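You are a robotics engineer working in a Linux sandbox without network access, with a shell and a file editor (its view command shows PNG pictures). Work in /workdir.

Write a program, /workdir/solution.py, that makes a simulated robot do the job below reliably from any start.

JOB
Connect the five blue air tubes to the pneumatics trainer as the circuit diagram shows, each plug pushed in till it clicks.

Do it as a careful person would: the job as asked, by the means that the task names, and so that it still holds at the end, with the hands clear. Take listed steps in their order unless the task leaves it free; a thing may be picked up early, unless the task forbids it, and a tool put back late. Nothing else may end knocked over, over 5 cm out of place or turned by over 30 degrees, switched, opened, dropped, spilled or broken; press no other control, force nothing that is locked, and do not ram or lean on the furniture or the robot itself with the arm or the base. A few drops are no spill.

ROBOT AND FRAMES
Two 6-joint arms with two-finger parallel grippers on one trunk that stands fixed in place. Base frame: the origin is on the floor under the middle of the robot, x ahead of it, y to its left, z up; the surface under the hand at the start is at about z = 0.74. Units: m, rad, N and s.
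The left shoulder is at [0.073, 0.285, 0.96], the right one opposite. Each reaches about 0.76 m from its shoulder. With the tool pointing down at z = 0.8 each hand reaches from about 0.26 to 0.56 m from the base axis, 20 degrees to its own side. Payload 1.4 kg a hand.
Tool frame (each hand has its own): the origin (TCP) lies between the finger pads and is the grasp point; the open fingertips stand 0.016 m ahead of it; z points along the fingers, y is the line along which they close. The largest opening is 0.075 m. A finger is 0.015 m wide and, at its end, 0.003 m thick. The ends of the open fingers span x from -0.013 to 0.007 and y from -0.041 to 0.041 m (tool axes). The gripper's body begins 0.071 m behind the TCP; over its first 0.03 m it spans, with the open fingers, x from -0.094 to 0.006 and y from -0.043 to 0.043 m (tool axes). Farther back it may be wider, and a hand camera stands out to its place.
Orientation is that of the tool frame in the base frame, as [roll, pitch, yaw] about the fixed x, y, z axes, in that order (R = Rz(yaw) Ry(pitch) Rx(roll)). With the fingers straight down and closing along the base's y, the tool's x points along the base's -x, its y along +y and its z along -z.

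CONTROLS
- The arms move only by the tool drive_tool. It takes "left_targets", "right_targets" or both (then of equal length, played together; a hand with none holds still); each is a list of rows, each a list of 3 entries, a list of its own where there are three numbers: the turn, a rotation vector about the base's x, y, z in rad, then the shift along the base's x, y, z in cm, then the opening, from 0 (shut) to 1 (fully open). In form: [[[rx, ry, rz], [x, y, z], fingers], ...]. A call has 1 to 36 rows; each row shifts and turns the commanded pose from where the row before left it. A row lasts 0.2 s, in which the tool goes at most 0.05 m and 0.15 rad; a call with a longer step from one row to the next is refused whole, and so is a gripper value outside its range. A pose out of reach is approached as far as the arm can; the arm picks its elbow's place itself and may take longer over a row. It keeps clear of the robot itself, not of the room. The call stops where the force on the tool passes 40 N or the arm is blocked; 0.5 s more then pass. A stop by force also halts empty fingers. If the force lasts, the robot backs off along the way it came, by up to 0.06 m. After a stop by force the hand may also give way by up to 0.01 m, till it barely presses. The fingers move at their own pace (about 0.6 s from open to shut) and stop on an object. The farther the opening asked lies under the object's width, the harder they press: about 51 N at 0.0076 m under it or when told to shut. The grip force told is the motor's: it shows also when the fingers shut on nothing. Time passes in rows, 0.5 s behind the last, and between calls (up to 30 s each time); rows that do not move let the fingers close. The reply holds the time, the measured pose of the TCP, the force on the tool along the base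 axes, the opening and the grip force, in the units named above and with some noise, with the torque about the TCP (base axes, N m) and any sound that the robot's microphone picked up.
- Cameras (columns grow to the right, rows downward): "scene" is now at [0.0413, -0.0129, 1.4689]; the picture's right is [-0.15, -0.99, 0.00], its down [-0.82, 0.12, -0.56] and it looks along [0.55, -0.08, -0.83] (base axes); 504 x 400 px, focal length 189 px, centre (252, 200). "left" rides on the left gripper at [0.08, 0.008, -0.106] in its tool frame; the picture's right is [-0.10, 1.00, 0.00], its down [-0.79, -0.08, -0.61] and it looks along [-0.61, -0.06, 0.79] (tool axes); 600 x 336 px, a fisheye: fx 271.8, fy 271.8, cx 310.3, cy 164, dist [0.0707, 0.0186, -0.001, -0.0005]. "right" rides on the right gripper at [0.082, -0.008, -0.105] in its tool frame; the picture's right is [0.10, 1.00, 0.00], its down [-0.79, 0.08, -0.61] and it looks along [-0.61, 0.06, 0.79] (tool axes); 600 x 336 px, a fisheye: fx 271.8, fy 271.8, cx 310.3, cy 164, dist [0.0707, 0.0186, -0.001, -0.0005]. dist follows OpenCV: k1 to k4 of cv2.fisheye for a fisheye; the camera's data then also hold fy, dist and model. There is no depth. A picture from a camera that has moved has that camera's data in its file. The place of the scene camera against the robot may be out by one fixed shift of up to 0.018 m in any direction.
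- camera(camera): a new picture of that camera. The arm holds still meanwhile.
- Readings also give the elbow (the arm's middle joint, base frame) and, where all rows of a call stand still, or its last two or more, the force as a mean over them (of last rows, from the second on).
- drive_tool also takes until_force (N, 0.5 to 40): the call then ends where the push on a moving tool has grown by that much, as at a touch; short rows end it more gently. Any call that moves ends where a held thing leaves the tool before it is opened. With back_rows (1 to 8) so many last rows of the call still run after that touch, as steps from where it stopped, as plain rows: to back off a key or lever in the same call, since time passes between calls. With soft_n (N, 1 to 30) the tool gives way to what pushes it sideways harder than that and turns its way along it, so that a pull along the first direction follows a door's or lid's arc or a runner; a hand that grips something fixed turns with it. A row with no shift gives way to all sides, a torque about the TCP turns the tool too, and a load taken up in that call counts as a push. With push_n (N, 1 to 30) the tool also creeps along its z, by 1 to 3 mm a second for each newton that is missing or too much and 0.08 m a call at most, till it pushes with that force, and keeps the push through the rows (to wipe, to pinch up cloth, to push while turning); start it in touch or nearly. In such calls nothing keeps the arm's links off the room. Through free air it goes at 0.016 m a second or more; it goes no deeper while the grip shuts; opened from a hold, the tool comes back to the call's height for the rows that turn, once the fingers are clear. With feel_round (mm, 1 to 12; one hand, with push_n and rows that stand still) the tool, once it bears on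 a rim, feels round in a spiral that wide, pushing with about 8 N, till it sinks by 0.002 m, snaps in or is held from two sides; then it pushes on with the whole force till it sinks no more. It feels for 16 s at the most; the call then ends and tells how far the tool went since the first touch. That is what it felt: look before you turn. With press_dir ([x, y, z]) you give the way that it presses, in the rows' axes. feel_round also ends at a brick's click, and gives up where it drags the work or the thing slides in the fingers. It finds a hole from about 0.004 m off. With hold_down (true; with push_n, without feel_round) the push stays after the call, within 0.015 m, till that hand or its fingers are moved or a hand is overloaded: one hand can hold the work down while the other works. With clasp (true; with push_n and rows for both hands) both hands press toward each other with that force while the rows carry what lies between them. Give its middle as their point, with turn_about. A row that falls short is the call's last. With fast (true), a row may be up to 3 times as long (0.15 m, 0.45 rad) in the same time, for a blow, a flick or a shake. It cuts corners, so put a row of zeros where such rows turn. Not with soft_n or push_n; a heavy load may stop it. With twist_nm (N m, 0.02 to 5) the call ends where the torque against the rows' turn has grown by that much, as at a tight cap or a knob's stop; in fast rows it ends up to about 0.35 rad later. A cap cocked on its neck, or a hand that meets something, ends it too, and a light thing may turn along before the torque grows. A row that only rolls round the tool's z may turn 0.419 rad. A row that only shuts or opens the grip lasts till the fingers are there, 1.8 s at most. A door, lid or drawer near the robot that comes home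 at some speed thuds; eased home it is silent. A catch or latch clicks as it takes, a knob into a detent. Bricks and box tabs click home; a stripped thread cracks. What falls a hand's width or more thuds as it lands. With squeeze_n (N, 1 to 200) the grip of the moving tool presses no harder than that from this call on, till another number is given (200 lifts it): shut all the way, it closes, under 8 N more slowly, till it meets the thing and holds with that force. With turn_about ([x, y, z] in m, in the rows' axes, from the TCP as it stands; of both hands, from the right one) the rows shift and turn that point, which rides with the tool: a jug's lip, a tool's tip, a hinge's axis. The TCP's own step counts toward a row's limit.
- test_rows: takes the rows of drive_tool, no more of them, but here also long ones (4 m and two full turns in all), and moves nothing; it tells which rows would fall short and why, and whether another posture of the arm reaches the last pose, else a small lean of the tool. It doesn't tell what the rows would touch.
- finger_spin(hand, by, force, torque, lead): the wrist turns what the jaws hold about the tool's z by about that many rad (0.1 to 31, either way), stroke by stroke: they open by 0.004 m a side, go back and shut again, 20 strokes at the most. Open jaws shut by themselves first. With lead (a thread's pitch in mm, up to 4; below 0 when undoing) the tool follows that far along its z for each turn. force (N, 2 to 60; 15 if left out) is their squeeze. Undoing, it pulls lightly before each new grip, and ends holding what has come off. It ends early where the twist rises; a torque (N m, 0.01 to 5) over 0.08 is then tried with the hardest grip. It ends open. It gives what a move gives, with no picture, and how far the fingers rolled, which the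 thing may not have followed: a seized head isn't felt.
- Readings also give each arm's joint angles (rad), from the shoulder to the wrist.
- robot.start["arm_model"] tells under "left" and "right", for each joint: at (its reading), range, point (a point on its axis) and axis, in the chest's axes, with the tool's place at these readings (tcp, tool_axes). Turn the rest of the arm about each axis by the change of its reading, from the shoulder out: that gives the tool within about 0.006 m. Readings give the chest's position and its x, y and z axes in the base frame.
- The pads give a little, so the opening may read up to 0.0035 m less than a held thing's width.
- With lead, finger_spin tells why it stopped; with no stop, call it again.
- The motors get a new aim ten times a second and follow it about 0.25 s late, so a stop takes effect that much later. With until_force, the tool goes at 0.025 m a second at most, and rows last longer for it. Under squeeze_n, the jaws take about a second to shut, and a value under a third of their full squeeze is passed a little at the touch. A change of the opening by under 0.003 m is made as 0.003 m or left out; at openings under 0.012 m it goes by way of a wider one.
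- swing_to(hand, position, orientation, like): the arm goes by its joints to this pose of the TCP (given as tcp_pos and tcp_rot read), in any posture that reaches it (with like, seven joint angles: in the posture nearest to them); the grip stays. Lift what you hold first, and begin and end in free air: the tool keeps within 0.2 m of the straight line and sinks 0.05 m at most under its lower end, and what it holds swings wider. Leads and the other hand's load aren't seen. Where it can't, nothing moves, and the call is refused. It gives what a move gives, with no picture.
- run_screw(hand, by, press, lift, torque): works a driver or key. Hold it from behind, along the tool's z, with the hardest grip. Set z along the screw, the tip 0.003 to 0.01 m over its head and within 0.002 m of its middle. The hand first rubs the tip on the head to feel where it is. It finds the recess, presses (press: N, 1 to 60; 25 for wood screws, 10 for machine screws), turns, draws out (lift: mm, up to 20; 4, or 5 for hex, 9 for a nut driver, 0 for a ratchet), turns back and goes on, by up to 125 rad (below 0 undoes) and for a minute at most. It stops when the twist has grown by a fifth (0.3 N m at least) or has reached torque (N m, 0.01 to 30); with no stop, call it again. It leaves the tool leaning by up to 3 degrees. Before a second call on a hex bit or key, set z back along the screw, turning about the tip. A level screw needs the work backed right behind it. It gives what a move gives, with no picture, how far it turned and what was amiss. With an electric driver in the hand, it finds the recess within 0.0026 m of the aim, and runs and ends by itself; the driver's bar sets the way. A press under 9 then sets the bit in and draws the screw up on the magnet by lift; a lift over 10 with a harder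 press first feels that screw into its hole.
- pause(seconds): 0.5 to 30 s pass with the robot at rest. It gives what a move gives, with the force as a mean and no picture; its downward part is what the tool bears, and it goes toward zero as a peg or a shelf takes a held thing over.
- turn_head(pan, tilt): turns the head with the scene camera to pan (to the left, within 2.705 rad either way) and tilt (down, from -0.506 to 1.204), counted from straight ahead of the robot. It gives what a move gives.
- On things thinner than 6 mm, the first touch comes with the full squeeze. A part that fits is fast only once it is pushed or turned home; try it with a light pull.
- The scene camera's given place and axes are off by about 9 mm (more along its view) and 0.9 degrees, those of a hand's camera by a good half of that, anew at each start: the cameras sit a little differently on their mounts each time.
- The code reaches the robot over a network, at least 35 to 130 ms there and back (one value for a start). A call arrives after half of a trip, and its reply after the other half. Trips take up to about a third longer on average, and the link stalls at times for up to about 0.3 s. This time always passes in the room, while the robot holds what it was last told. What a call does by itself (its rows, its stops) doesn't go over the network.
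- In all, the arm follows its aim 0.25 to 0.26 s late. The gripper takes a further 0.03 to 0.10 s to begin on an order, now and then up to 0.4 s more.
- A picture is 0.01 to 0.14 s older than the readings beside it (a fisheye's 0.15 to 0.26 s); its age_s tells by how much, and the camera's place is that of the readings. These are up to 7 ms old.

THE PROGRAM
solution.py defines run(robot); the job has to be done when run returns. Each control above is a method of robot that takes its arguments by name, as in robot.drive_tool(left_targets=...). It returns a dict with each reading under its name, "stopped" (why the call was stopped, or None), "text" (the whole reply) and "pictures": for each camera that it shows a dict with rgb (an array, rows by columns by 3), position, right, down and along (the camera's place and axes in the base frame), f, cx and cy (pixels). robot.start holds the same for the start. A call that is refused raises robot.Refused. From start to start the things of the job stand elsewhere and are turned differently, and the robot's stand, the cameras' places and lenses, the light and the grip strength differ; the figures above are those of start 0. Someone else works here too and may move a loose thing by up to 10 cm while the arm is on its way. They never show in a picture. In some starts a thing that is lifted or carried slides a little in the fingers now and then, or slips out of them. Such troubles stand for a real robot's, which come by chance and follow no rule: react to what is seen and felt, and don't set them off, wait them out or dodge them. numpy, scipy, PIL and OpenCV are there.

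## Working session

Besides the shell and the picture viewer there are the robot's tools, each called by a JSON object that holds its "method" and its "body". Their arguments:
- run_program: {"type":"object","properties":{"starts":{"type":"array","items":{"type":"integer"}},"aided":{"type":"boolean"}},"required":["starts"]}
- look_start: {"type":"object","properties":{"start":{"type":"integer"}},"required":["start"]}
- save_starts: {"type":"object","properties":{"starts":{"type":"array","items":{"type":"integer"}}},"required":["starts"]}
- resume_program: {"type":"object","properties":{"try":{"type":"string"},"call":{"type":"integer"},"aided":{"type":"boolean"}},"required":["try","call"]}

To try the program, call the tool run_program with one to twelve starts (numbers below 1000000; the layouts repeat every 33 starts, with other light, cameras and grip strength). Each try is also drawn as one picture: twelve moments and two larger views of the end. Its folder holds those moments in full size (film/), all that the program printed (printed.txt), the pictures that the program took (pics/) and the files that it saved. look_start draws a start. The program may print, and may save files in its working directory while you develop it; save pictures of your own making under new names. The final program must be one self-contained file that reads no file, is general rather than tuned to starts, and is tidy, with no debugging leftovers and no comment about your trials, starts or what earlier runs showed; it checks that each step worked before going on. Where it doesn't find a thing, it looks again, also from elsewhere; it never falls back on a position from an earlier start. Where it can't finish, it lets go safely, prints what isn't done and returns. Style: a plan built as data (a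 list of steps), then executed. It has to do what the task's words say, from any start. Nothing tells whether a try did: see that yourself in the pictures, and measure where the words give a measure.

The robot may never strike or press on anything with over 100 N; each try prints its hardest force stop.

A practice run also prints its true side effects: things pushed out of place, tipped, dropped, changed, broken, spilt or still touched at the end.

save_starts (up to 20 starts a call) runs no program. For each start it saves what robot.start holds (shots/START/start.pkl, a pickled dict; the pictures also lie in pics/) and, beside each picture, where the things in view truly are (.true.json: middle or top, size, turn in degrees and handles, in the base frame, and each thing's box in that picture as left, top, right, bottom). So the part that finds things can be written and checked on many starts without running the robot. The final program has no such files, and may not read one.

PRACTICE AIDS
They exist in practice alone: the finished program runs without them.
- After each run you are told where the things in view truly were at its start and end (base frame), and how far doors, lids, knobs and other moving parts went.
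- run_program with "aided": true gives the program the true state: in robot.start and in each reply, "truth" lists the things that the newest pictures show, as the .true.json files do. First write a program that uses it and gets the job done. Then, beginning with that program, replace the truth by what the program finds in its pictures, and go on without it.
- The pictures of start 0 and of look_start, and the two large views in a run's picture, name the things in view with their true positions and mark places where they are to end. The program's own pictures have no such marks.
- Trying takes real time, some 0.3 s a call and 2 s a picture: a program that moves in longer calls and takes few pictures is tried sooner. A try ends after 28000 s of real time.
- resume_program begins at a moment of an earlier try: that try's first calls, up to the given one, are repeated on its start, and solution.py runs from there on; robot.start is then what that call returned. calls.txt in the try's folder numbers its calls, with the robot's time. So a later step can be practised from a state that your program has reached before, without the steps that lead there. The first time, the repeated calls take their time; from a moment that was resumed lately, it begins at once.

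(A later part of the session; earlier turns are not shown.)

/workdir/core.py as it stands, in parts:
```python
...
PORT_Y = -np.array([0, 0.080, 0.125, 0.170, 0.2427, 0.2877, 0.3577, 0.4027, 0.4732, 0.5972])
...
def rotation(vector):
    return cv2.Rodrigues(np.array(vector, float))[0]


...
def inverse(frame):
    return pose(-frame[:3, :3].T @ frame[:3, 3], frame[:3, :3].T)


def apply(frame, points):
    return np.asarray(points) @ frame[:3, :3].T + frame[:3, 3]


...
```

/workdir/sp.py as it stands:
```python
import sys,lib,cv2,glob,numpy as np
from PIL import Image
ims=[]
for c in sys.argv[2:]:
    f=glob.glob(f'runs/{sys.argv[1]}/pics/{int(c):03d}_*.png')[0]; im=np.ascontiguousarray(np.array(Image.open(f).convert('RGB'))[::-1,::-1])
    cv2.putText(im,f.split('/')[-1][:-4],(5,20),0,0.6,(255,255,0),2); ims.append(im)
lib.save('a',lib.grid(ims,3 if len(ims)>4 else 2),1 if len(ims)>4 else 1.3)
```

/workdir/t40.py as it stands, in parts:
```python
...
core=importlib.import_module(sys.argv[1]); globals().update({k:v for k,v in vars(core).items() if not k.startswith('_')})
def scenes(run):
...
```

View /workdir/v/b.png

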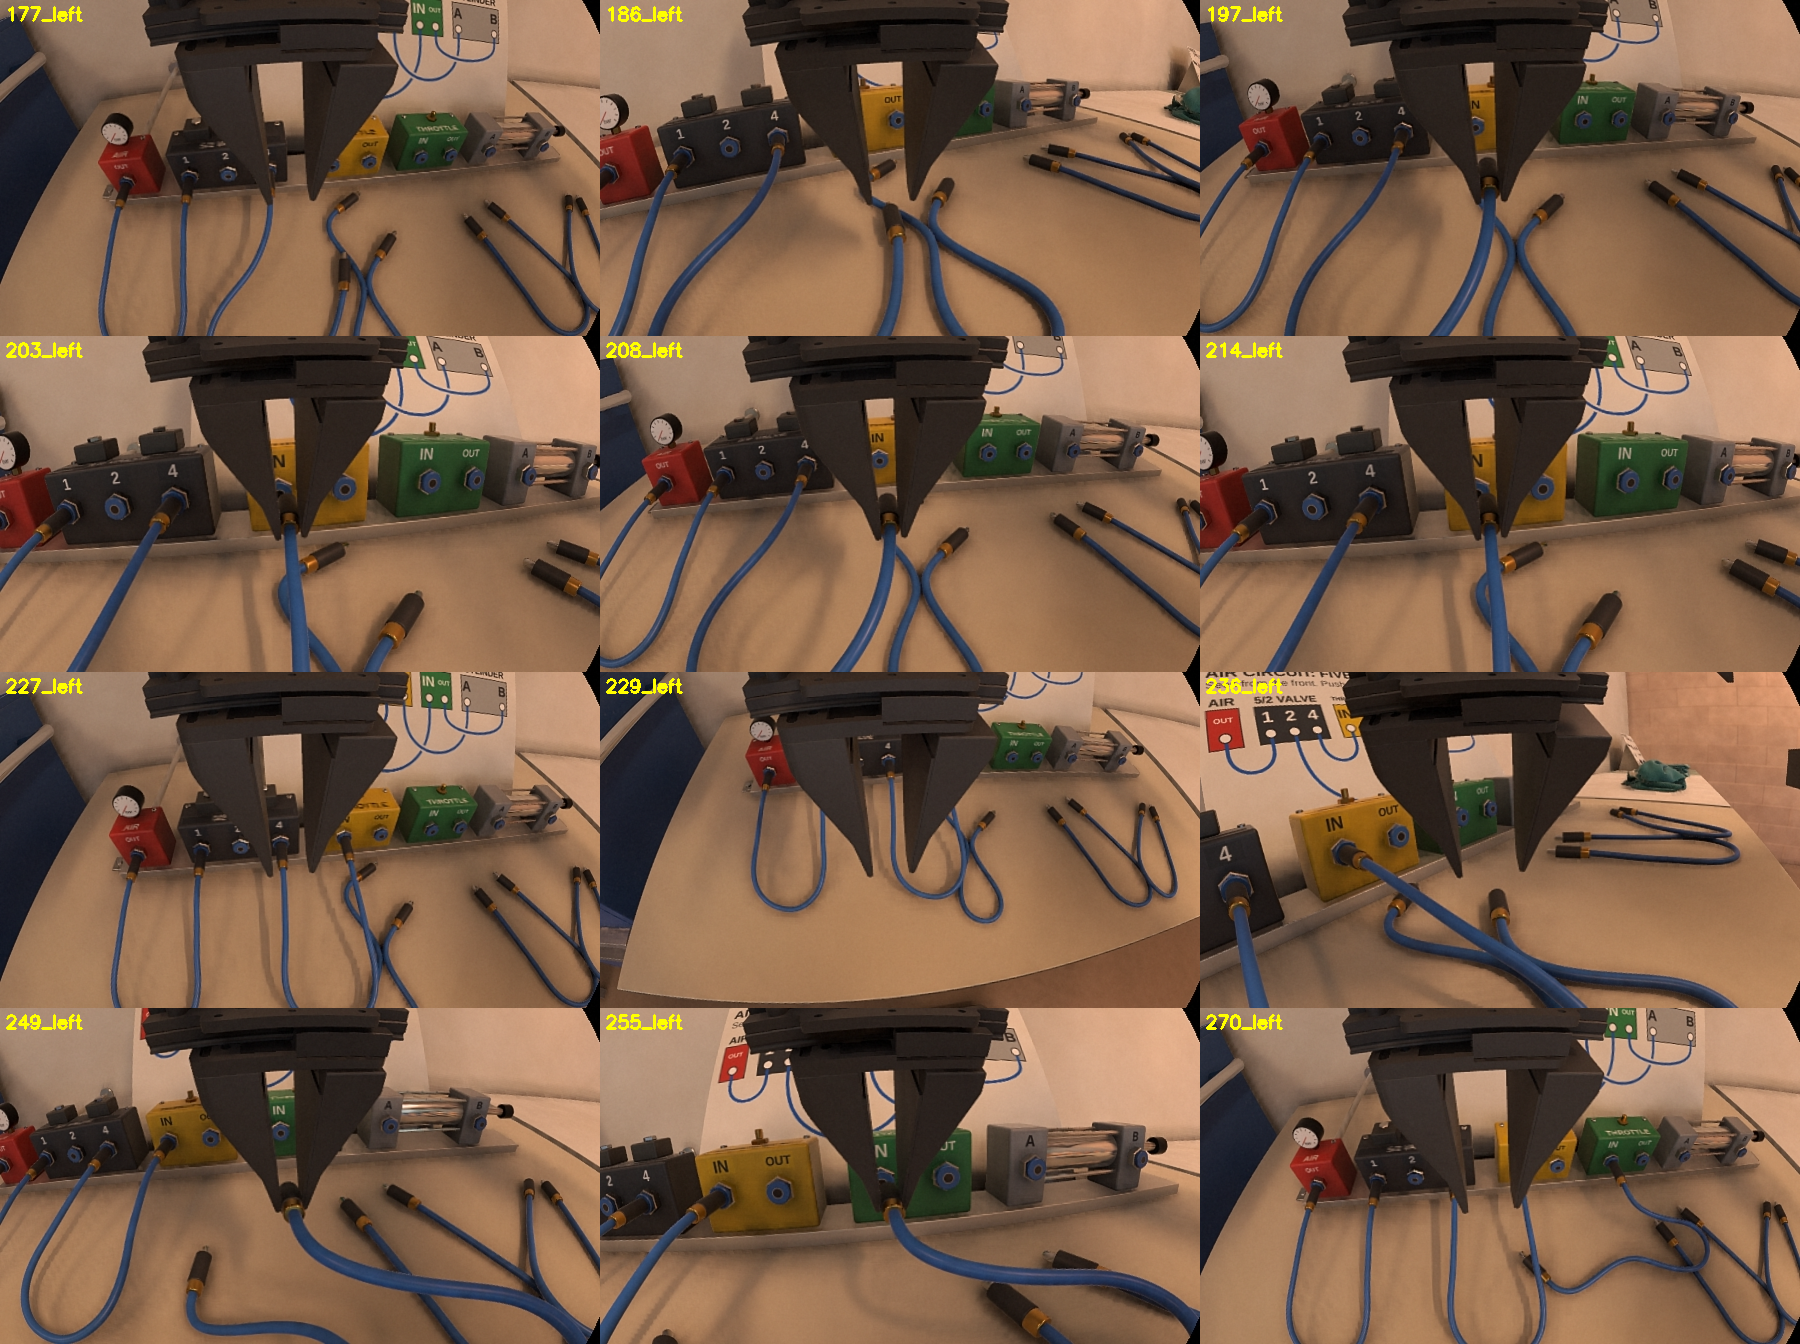

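View /workdir/v/a.png

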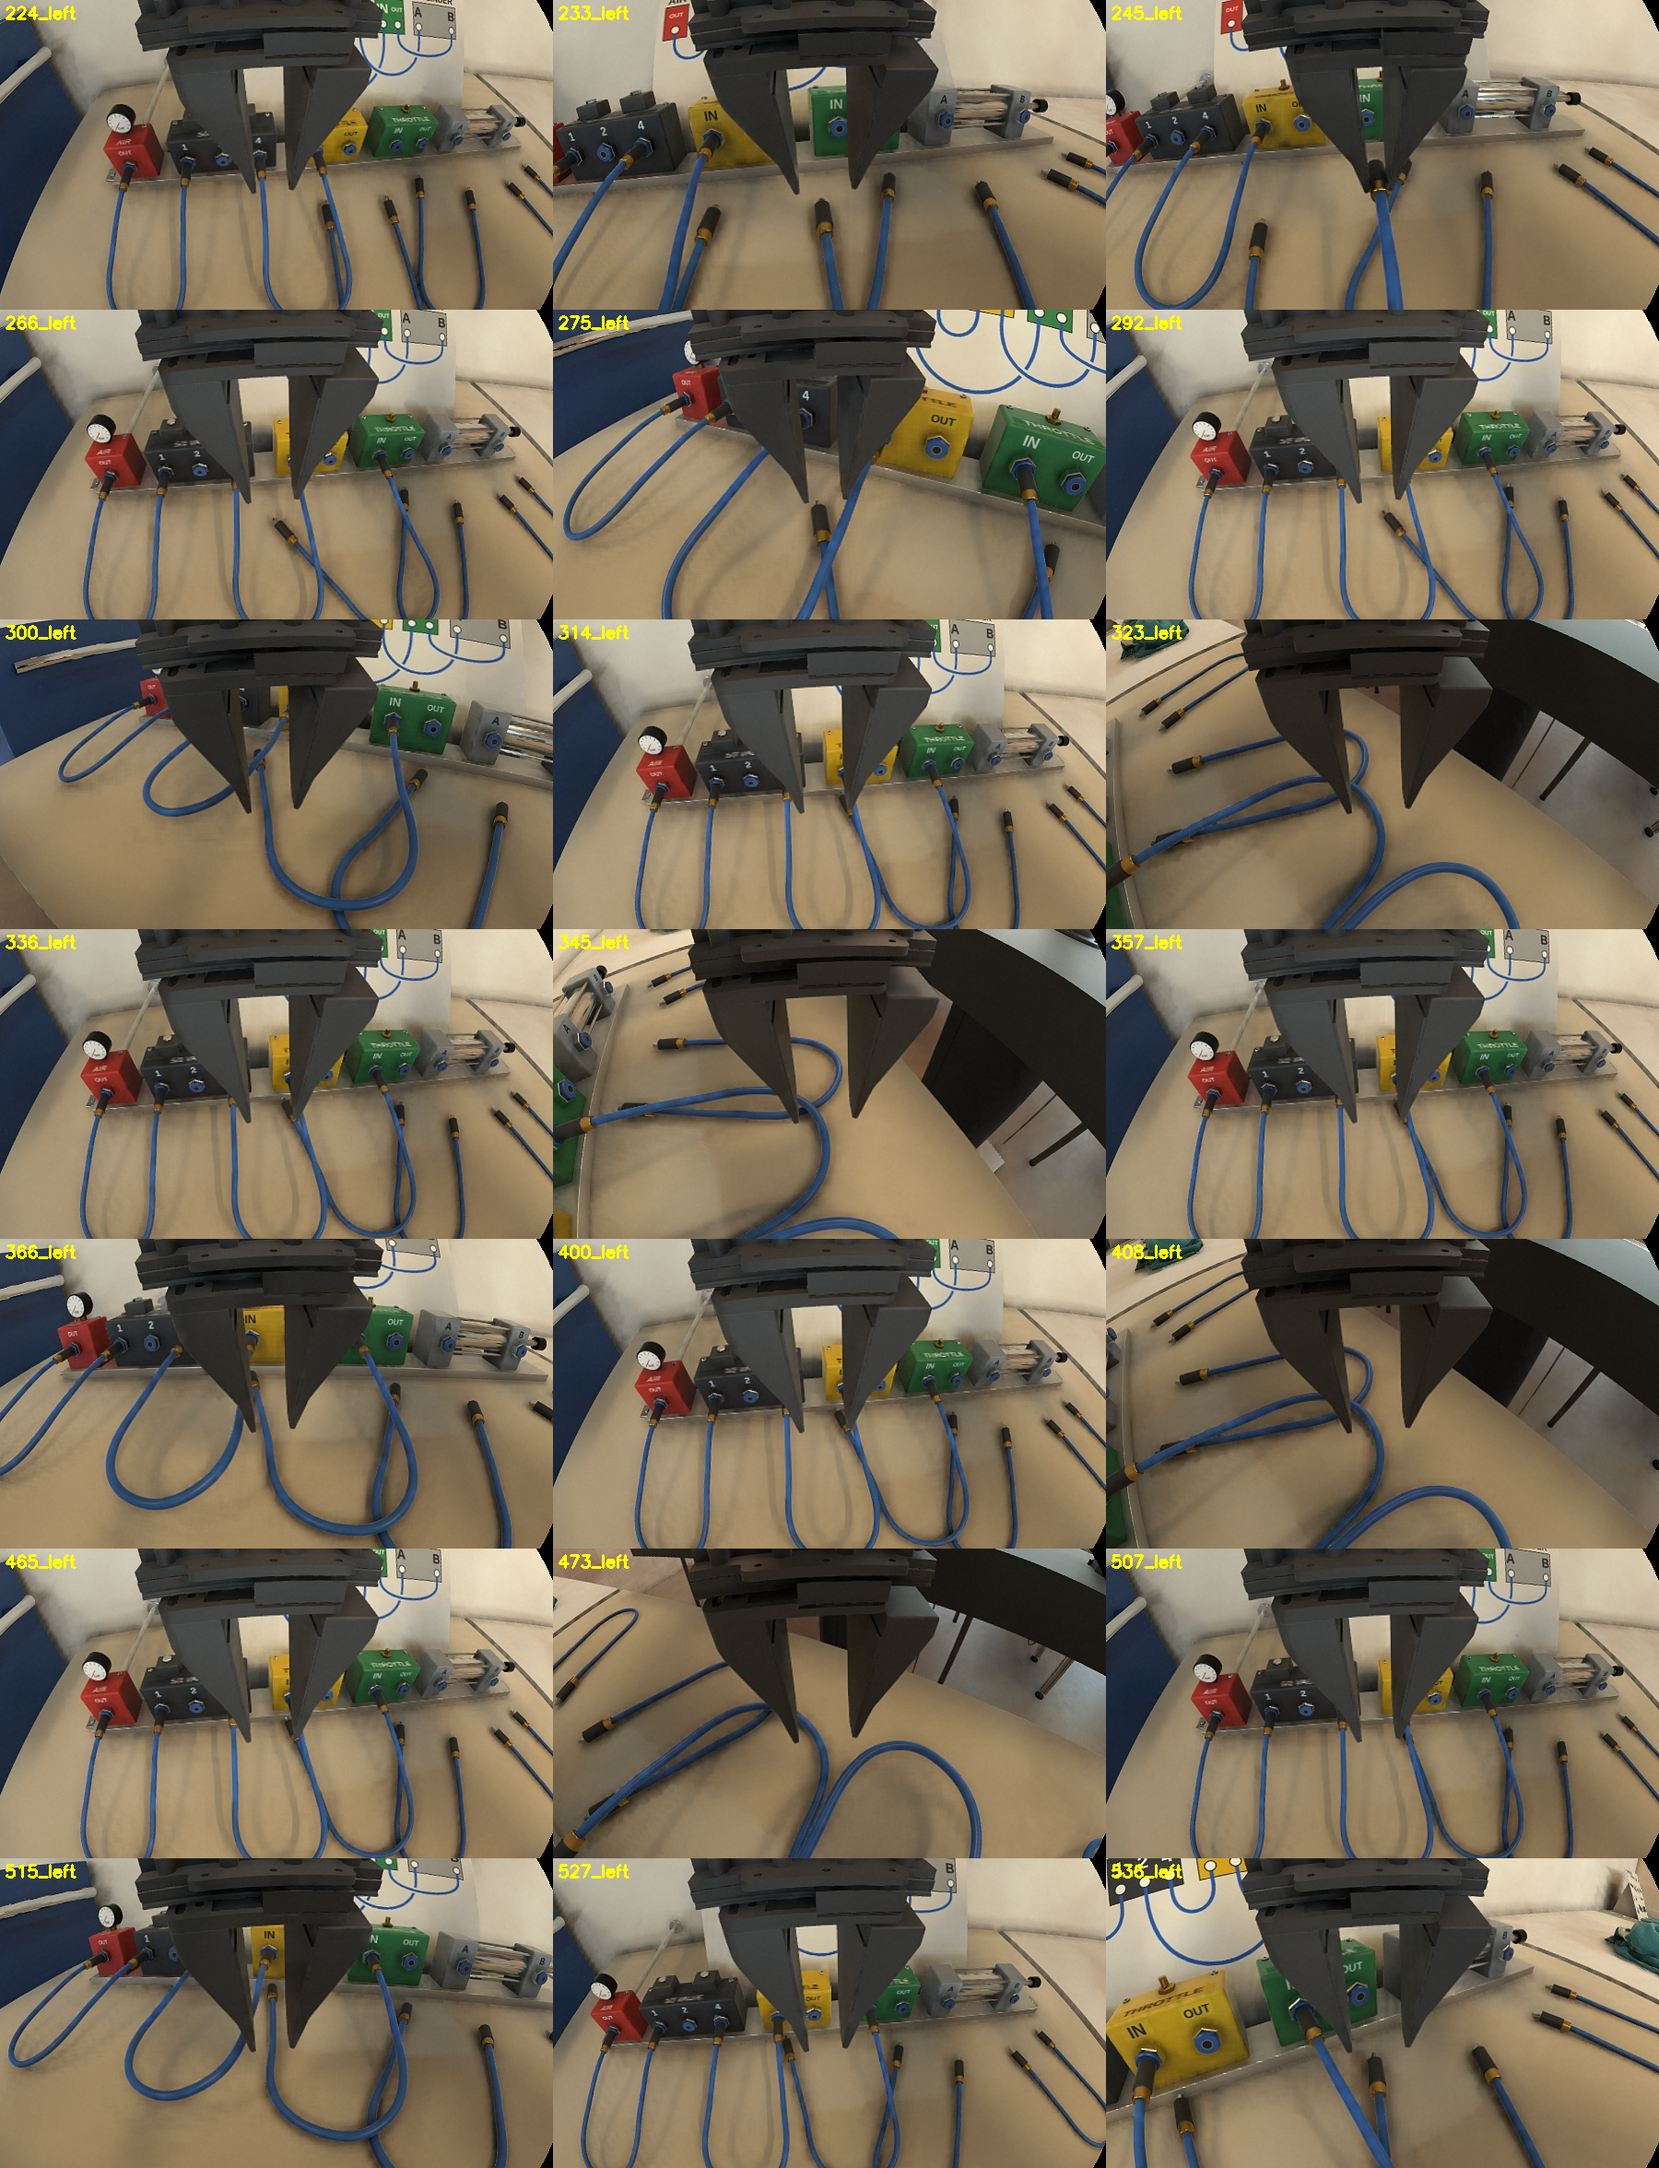

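```bash
cd /workdir; export OMP_NUM_THREADS=1 OPENBLAS_NUM_THREADS=1; cat > t59.py <<'E'
"""drags: intended against achieved plug motion"""
import sys,re,pickle,numpy as np,core
from core import *
runs=sys.argv[1:]; sys.argv[1:]=['core']
import t40
core.debug=lambda *a:None; core.debug_partner=lambda *a:None
np.set_printoptions(suppress=True,precision=0,linewidth=200)
for run in runs:
    G={}
    for l in open(f'runs/{run}/notes.txt'):
        m=re.match(r'(\d+) GRASP \[(\d), (\d)\] (\w+) (\w+) \[(.*?)\] .*?(?:\((\d), array\(\[(.*?)\]|None$)',l)
        if m: G[int(m[1])]=m
    if not any(m[5]=='None' for m in G.values()): continue
    prev=None
    for call,job,shots,T in t40.scenes(run):
        tab=job.calibration.table; C=np.array([apply(inverse(tab),t['centre']) for t in T]); Y=[t['yaw'] for t in T]
        if prev is not None and len(C)==len(prev[1]):
            m,C0,i,Y0=prev; h=np.array(m[6].split(),float); d=np.array(m[8].split(','),float)
            want=h+d[:3]+rotation(d[3:])@(C0[i]-h)-C0[i]
            print(run,m[1],m[2]+m[3],'S' if int(m[2]) in job.seated else '-',m[4][0],'at',C0[i]*1e3,'handle',round(np.linalg.norm(h-C0[i])*1e3),'want',want[:2]*1e3,round(np.degrees(d[5])),'got',(C[i]-C0[i])*1e3,round((Y[i]-Y0[i]+90)%180-90),'next',G[call][5] if call in G else '?',flush=True)
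        prev=None
        m=G.get(call)
        if m and m[5]=='None' and len(C):
            h=np.array(m[6].split(),float); L=[k for k in range(len(C)) if C[k,2]<0.04 or C[k,0]<-0.02]
            if int(m[2]) in job.seated:
                s=int(np.argmin(np.linalg.norm(C-[-0.011,PORT_Y[int(m[2])],0.045],axis=1))); i=s^1
            else: i=min(L,key=lambda k:np.linalg.norm(C[k]-h))
            if i<len(C): prev=(m,C,i,Y)
E
R=$(ls -d runs/03[0-2]_* runs/042_* runs/049_* | xargs -n1 basename); A=$(echo $R | cut -d' ' -f1-18); B=$(echo $R | cut -d' ' -f19-); (timeout 570 python3 t59.py $A > /tmp/o1 2>&1 &  timeout 570 python3 t59.py $B > /tmp/o2 2>&1; wait); cat /tmp/o1 /tmp/o2
```

```text
030_start51 246 62 S l at [ -46. -243.    6.] handle 83 want [-97.  45.] 41 got [-87.  48.   0.] 42 next 2
030_start52 229 62 S l at [ -57. -234.    6.] handle 99 want [-82.  34.] 36 got [-74.  32.   0.] 34 next 2
030_start52 383 79 - r at [-123. -388.    7.] handle 1 want [ 70. -30.] 0 got [ 79. -16.  -1.] -86 next 7
030_start55 161 43 S l at [-118.  -86.    6.] handle 46 want [ 58. -43.] -19 got [ 56. -34.   0.] -20 next 3
030_start57 466 97 S r at [ -81. -454.    8.] handle 48 want [ 80. -60.] -38 got [ 68. -53.   0.] -37 next 7
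030_start58 161 34 S l at [ -62. -243.    7.] handle 47 want [-56. -77.] -40 got [-42. -68.   0.] -37 next 4
030_start58 271 26 S l at [-146. -305.    8.] handle 3 want [-14.  30.] 94 got [10. 12.  0.] -79 next ?
030_start58 384 58 - l at [-136. -293.    8.] handle 3 want [ -3. -39.] 60 got [ 13. -34.   3.] 8 next 8
030_start59 152 43 S l at [-102.  -93.    6.] handle 46 want [ 40. -35.] -22 got [ 39. -27.   0.] -19 next 3
030_start59 331 85 S r at [-109. -314.    6.] handle 46 want [-52.  17.] 17 got [-47.   8.   0.] 18 next 5
030_start59 428 97 S r at [ -77. -459.    6.] handle 47 want [ 79. -48.] -36 got [ 64. -38.   0.] -29 next 7
030_start62 164 34 S l at [ -91. -228.    7.] handle 99 want [ 68. -38.] 35 got [ 30. -31.   0.] 7 next 4
031_start109 156 34 S r at [ -38. -271.    7.] handle 45 want [-85. -45.] -38 got [-65. -41.   0.] -33 next 4
031_start109 423 97 S r at [ -66. -465.    7.] handle 47 want [-78.  27.] 30 got [-64.  28.   0.] 28 next None
031_start109 444 97 S r at [-130. -437.    7.] handle 47 want [-27.  14.] 9 got [-5.  4.  0.] 2 next None
031_start109 464 97 S r at [-135. -433.    7.] handle 65 want [-28.   4.] 8 got [-2.  3.  0.] 2 next None
031_start109 484 97 S r at [-137. -430.    7.] handle 83 want [135. -85.] -63 got [124. -64.   0.] -56 next 7
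031_start113 384 97 S r at [ -80. -456.    7.] handle 49 want [-54.  23.] 22 got [-58.  14.   0.] 23 next 7
031_start114 203 34 S l at [ -55. -265.    7.] handle 65 want [-44. -45.] -25 got [-34. -44.   0.] -25 next None
031_start114 226 34 S r at [ -89. -309.    7.] handle 46 want [27. 21.] 16 got [31. 21.  0.] 14 next 4
031_start132 153 43 S l at [ -69. -107.    7.] handle 3 want [ 30. -21.] -16 got [ 28. -21.   0.] -14 next 3
032_start115 279 62 S l at [ -60. -227.    6.] handle 101 want [-79.  30.] 32 got [-77.  32.   0.] 35 next 2
032_start122 82 01 S l at [-59. -25.   8.] handle 148 want [ 40. -70.] -16 got [ 22. -85.   0.] -27 next 1
032_start126 321 85 S l at [ -24. -383.    8.] handle 38 want [-103.   57.] 46 got [-92.  60.   0.] 49 next 5
032_start126 453 79 - l at [-125. -213.    8.] handle 100 want [  40. -120.] 0 got [  38. -116.    0.] 0 next 9
032_start126 580 79 S l at [ -13. -465.    8.] handle 136 want [-144. -108.] -76 got [-112. -101.    0.] -64 next 9
032_start127 260 62 S l at [ -50. -226.    7.] handle 119 want [-87.  31.] 34 got [-75.  26.   0.] 30 next 2
032_start130 322 85 S r at [ -60. -347.    7.] handle 65 want [-96.  44.] 44 got [-93.  39.   0.] 43 next 5
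042_start1108 239 62 S l at [ -60. -230.    6.] handle 77 want [-79.  30.] 32 got [-68.  28.   0.] 30 next 2
042_start1108 350 85 S r at [-337. -382.  -65.] handle 123 want [272. 109.] -85 got [0. 0. 0.] 0 next None
042_start1108 367 85 S r at [-337. -382.  -65.] handle 139 want [213. 130.] -46 got [281. 102.  71.] -85 next 5
042_start1132 160 34 S r at [ -37. -270.    7.] handle 45 want [-85. -45.] -37 got [-65. -40.   0.] -34 next 4
042_start1132 269 62 S r at [ -30. -358.    7.] handle 159 want [54. 90.] 11 got [23. 10.  1.] -17 next None
042_start1132 295 62 S r at [  -7. -348.    8.] handle 120 want [-136.  156.] 99 got [-124.  156.    0.] -77 next 2
042_start1132 368 58 - r at [-148. -190.    7.] handle 118 want [ 98. -91.] -69 got [ 97. -86.   0.] -72 next 8
042_start1132 435 85 S r at [ -98. -246.    9.] handle 101 want [-60. -58.] 13 got [-50. -47.  -2.] 11 next 5
042_start1132 589 97 S r at [ -59. -465.    7.] handle 50 want [-63.  25.] 23 got [-57.  20.   0.] 23 next 7
049_start1116 154 43 S l at [-87. -95.   7.] handle 48 want [ 25. -30.] -13 got [ 28. -25.   0.] -13 next 3
049_start1116 235 26 - l at [-124. -213.    7.] handle 4 want [80.  0.] 0 got [57.  6.  0.] 8 next 6
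049_start1116 290 62 S l at [ -52. -238.    7.] handle 117 want [-97.  43.] 46 got [-52.  27.   0.] 26 next 2
049_start1116 418 58 S l at [ -24. -373.    7.] handle 83 want [-38. -30.] -21 got [-32. -30.   0.] -19 next 8
049_start1132 160 34 S r at [ -37. -270.    7.] handle 46 want [-85. -45.] -37 got [-66. -38.   0.] -34 next 4
049_start1132 255 62 S r at [ -51. -391.    9.] handle 155 want [-92. 197.] 119 got [-103.  206.   -1.] -53 next None
049_start1132 282 62 S r at [-155. -185.    8.] handle 183 want [ 41. -26.] -14 got [-1.  2.  0.] 2 next None
049_start1132 302 62 S l at [-156. -183.    8.] handle 137 want [ 33. -20.] -16 got [ 20. -10.   0.] -9 next 2
049_start1132 380 58 - r at [-191. -184.    7.] handle 47 want [63. 57.] -62 got [56. 51.  0.] -60 next 5
049_start1132 442 58 S r at [ -12. -349.    7.] handle 117 want [-142. -114.] -74 got [-132. -103.    0.] -72 next 8
049_start1132 542 97 S r at [ -61. -466.    7.] handle 48 want [-78.  38.] 30 got [-71.  31.   0.] 31 next 7
049_start1161 90 01 S l at [-29. -93.   7.] handle 117 want [-50. -38.] -26 got [-34. -27.   0.] -21 next None
049_start1161 111 01 S l at [ -63. -120.    7.] handle 64 want [36. 22.] 21 got [41. 19.  0.] 18 next 1
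049_start1161 285 62 S l at [ -46. -239.    7.] handle 131 want [-57.  22.] 28 got [-54.  22.   0.] 27 next 2
049_start1179 330 85 S r at [-144. -213.   19.] handle 159 want [133. -63.] -31 got [ 45. -65. -10.] -24 next None
049_start1179 356 85 S l at [ -99. -278.    9.] handle 130 want [64. 28.] -8 got [ 54. -26.  -1.] -21 next None
049_start1179 388 85 S l at [ -45. -303.    8.] handle 126 want [14. 38.] 5 got [ 6. -3.  0.] -4 next None
049_start1179 419 85 S r at [ -39. -306.    8.] handle 143 want [29. 12.] 1 got [ 25. -17.   0.] -11 next 5
049_start1179 464 85 S r at [ -12. -337.    8.] handle 99 want [-148.   34.] 56 got [-145.   32.    0.] 53 next 5
049_start1179 573 97 S r at [ -91. -449.    8.] handle 63 want [ 86. -63.] -43 got [ 70. -48.   0.] -37 next 7
049_start1182 218 26 - l at [-131. -215.    7.] handle 3 want [80.  0.] 0 got [68.  9.  0.] 9 next 2
049_start1182 274 26 S l at [ -58. -250.    7.] handle 65 want [-103.  -52.] -41 got [-70. -40.   0.] -34 next 6
049_start1182 381 85 S l at [ -97. -321.    7.] handle 47 want [-65.  21.] 23 got [-46.  18.   0.] 20 next 5
049_start126 222 26 - l at [-129. -211.    8.] handle 2 want [80.  0.] 0 got [71.  5.  0.] 8 next 6
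049_start126 378 26 S l at [ -45. -242.    8.] handle 65 want [44. 33.] 21 got [32. 31.  0.] 18 next 6
```

```bash
cd /workdir; python3 sp.py 050_start1195 48 58 90 100 111 124 141 151 162 171 183 193 204 213 223 232 243 252 263 272 284
```

```text
(no output)
```

View /workdir/v/a.png

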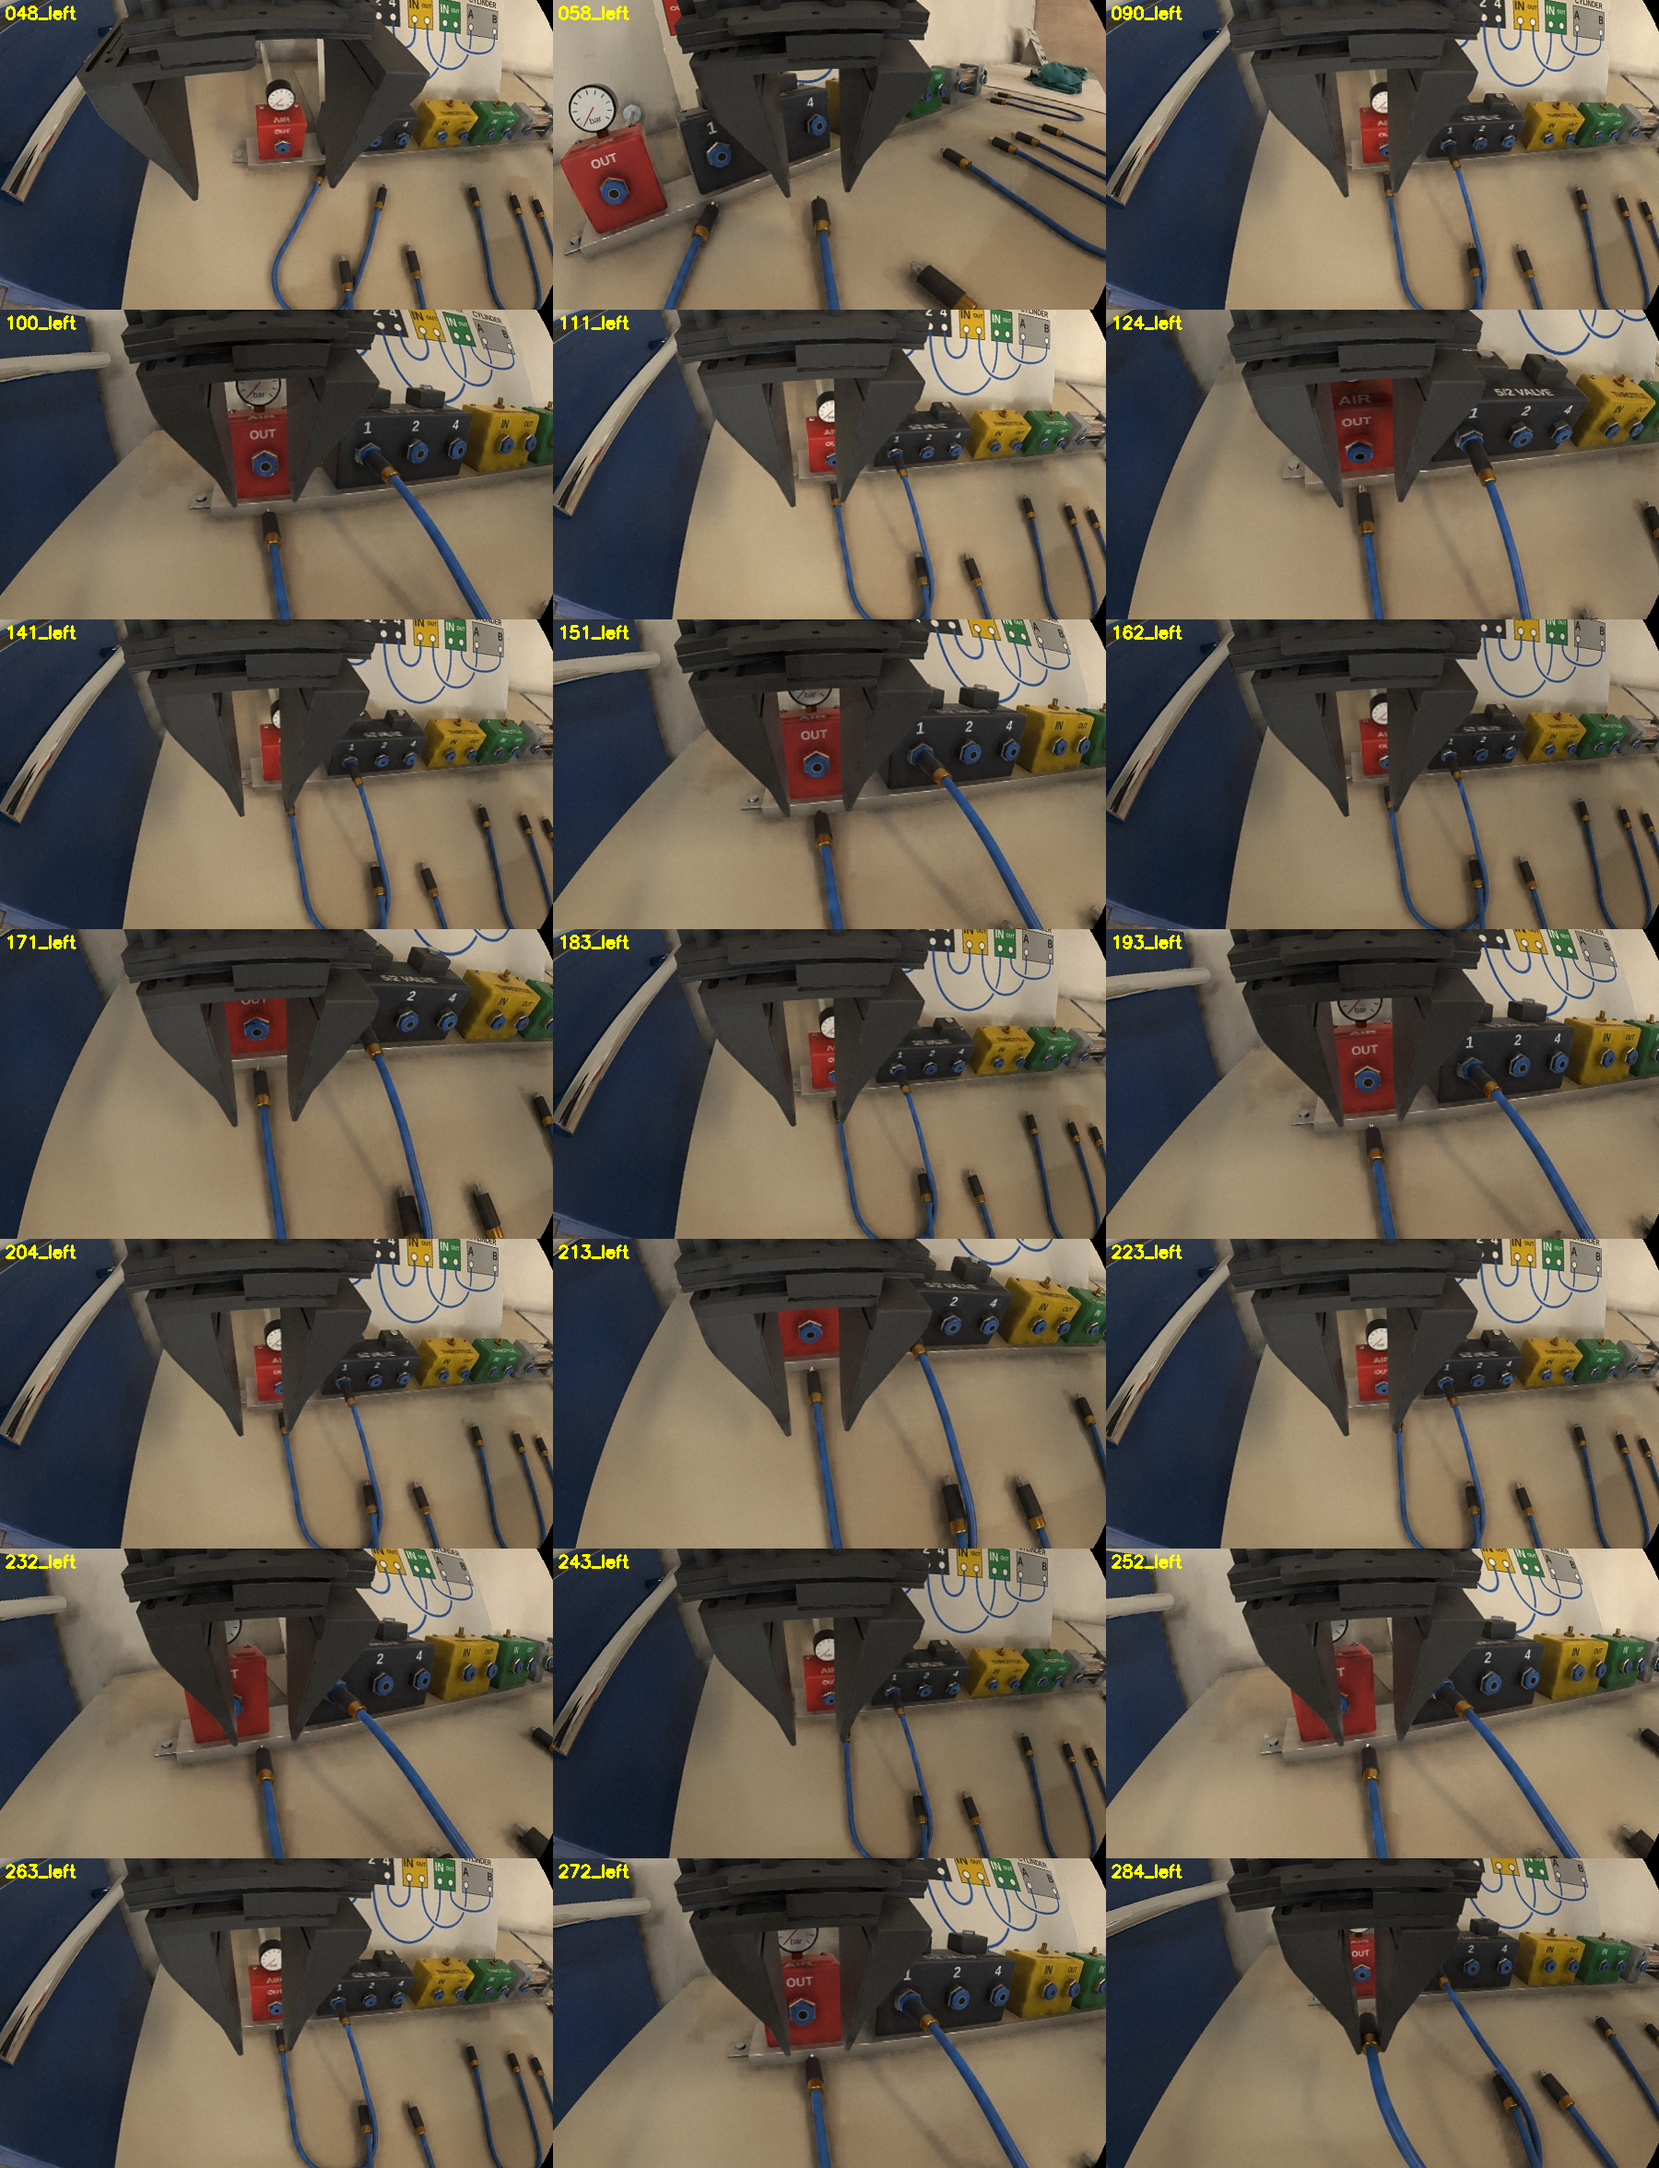

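```bash
cd /workdir && ls && wc -l src/*.py && cmp solution.py solution_050.py && echo same
```

```text
am1.py
ba.py
ba2.py
ba3.py
body.py
body_push.py
build.sh
core.py
core_old.py
dev_cal.py
dev_cap.py
dev_log.py
dev_resume.py
dev_run.py
dev_x1.py
dev_x2.py
dev_x3.py
dev_x4.py
dev_x5.py
dev_x6.py
e1.py
e2.py
e3.py
ed.py
final.py
head.py
held.py
lib.py
mkstate.py
nt.sh
pics
rep.sh
replay.py
runs
shots
showpics.py
solution.py
solution_035.py
solution_039.py
solution_048.py
solution_050.py
sp.py
src
src_022
src_023
src_030
src_031
src_035
src_039
src_048
src_050
start0
state.pkl
stats.py
t1.py
t10.py
t11.py
t12.py
t13.py
t14.py
t15.py
t16.py
t17.py
t18.py
t19.py
t2.py
t20.py
t21.py
t22.py
t23.py
t24.py
t25.py
t26.py
t27.py
t28.py
t29.py
t3.py
t30.py
t31.py
t32.py
t33.py
t34.py
t35.py
t36.py
t37.py
t38.py
t39.py
t4.py
t40.py
t41.py
t42.py
t43.py
t44.py
t45.py
t46.py
t47.py
t48.py
t49.py
t5.py
t50.py
t51.py
t52.py
t53.py
t54.py
t55.py
t56.py
t57.py
t58.py
t59.py
t6.py
t7.py
t8.py
t9.py
tv.py
v
viz.py
  281 src/0_base.py
  366 src/1_calib.py
  388 src/2_plugs.py
  181 src/3_arm.py
  118 src/4_grasp.py
  518 src/5_job.py
   64 src/6_plan.py
   32 src/9_debug.py
 1948 total
same
```

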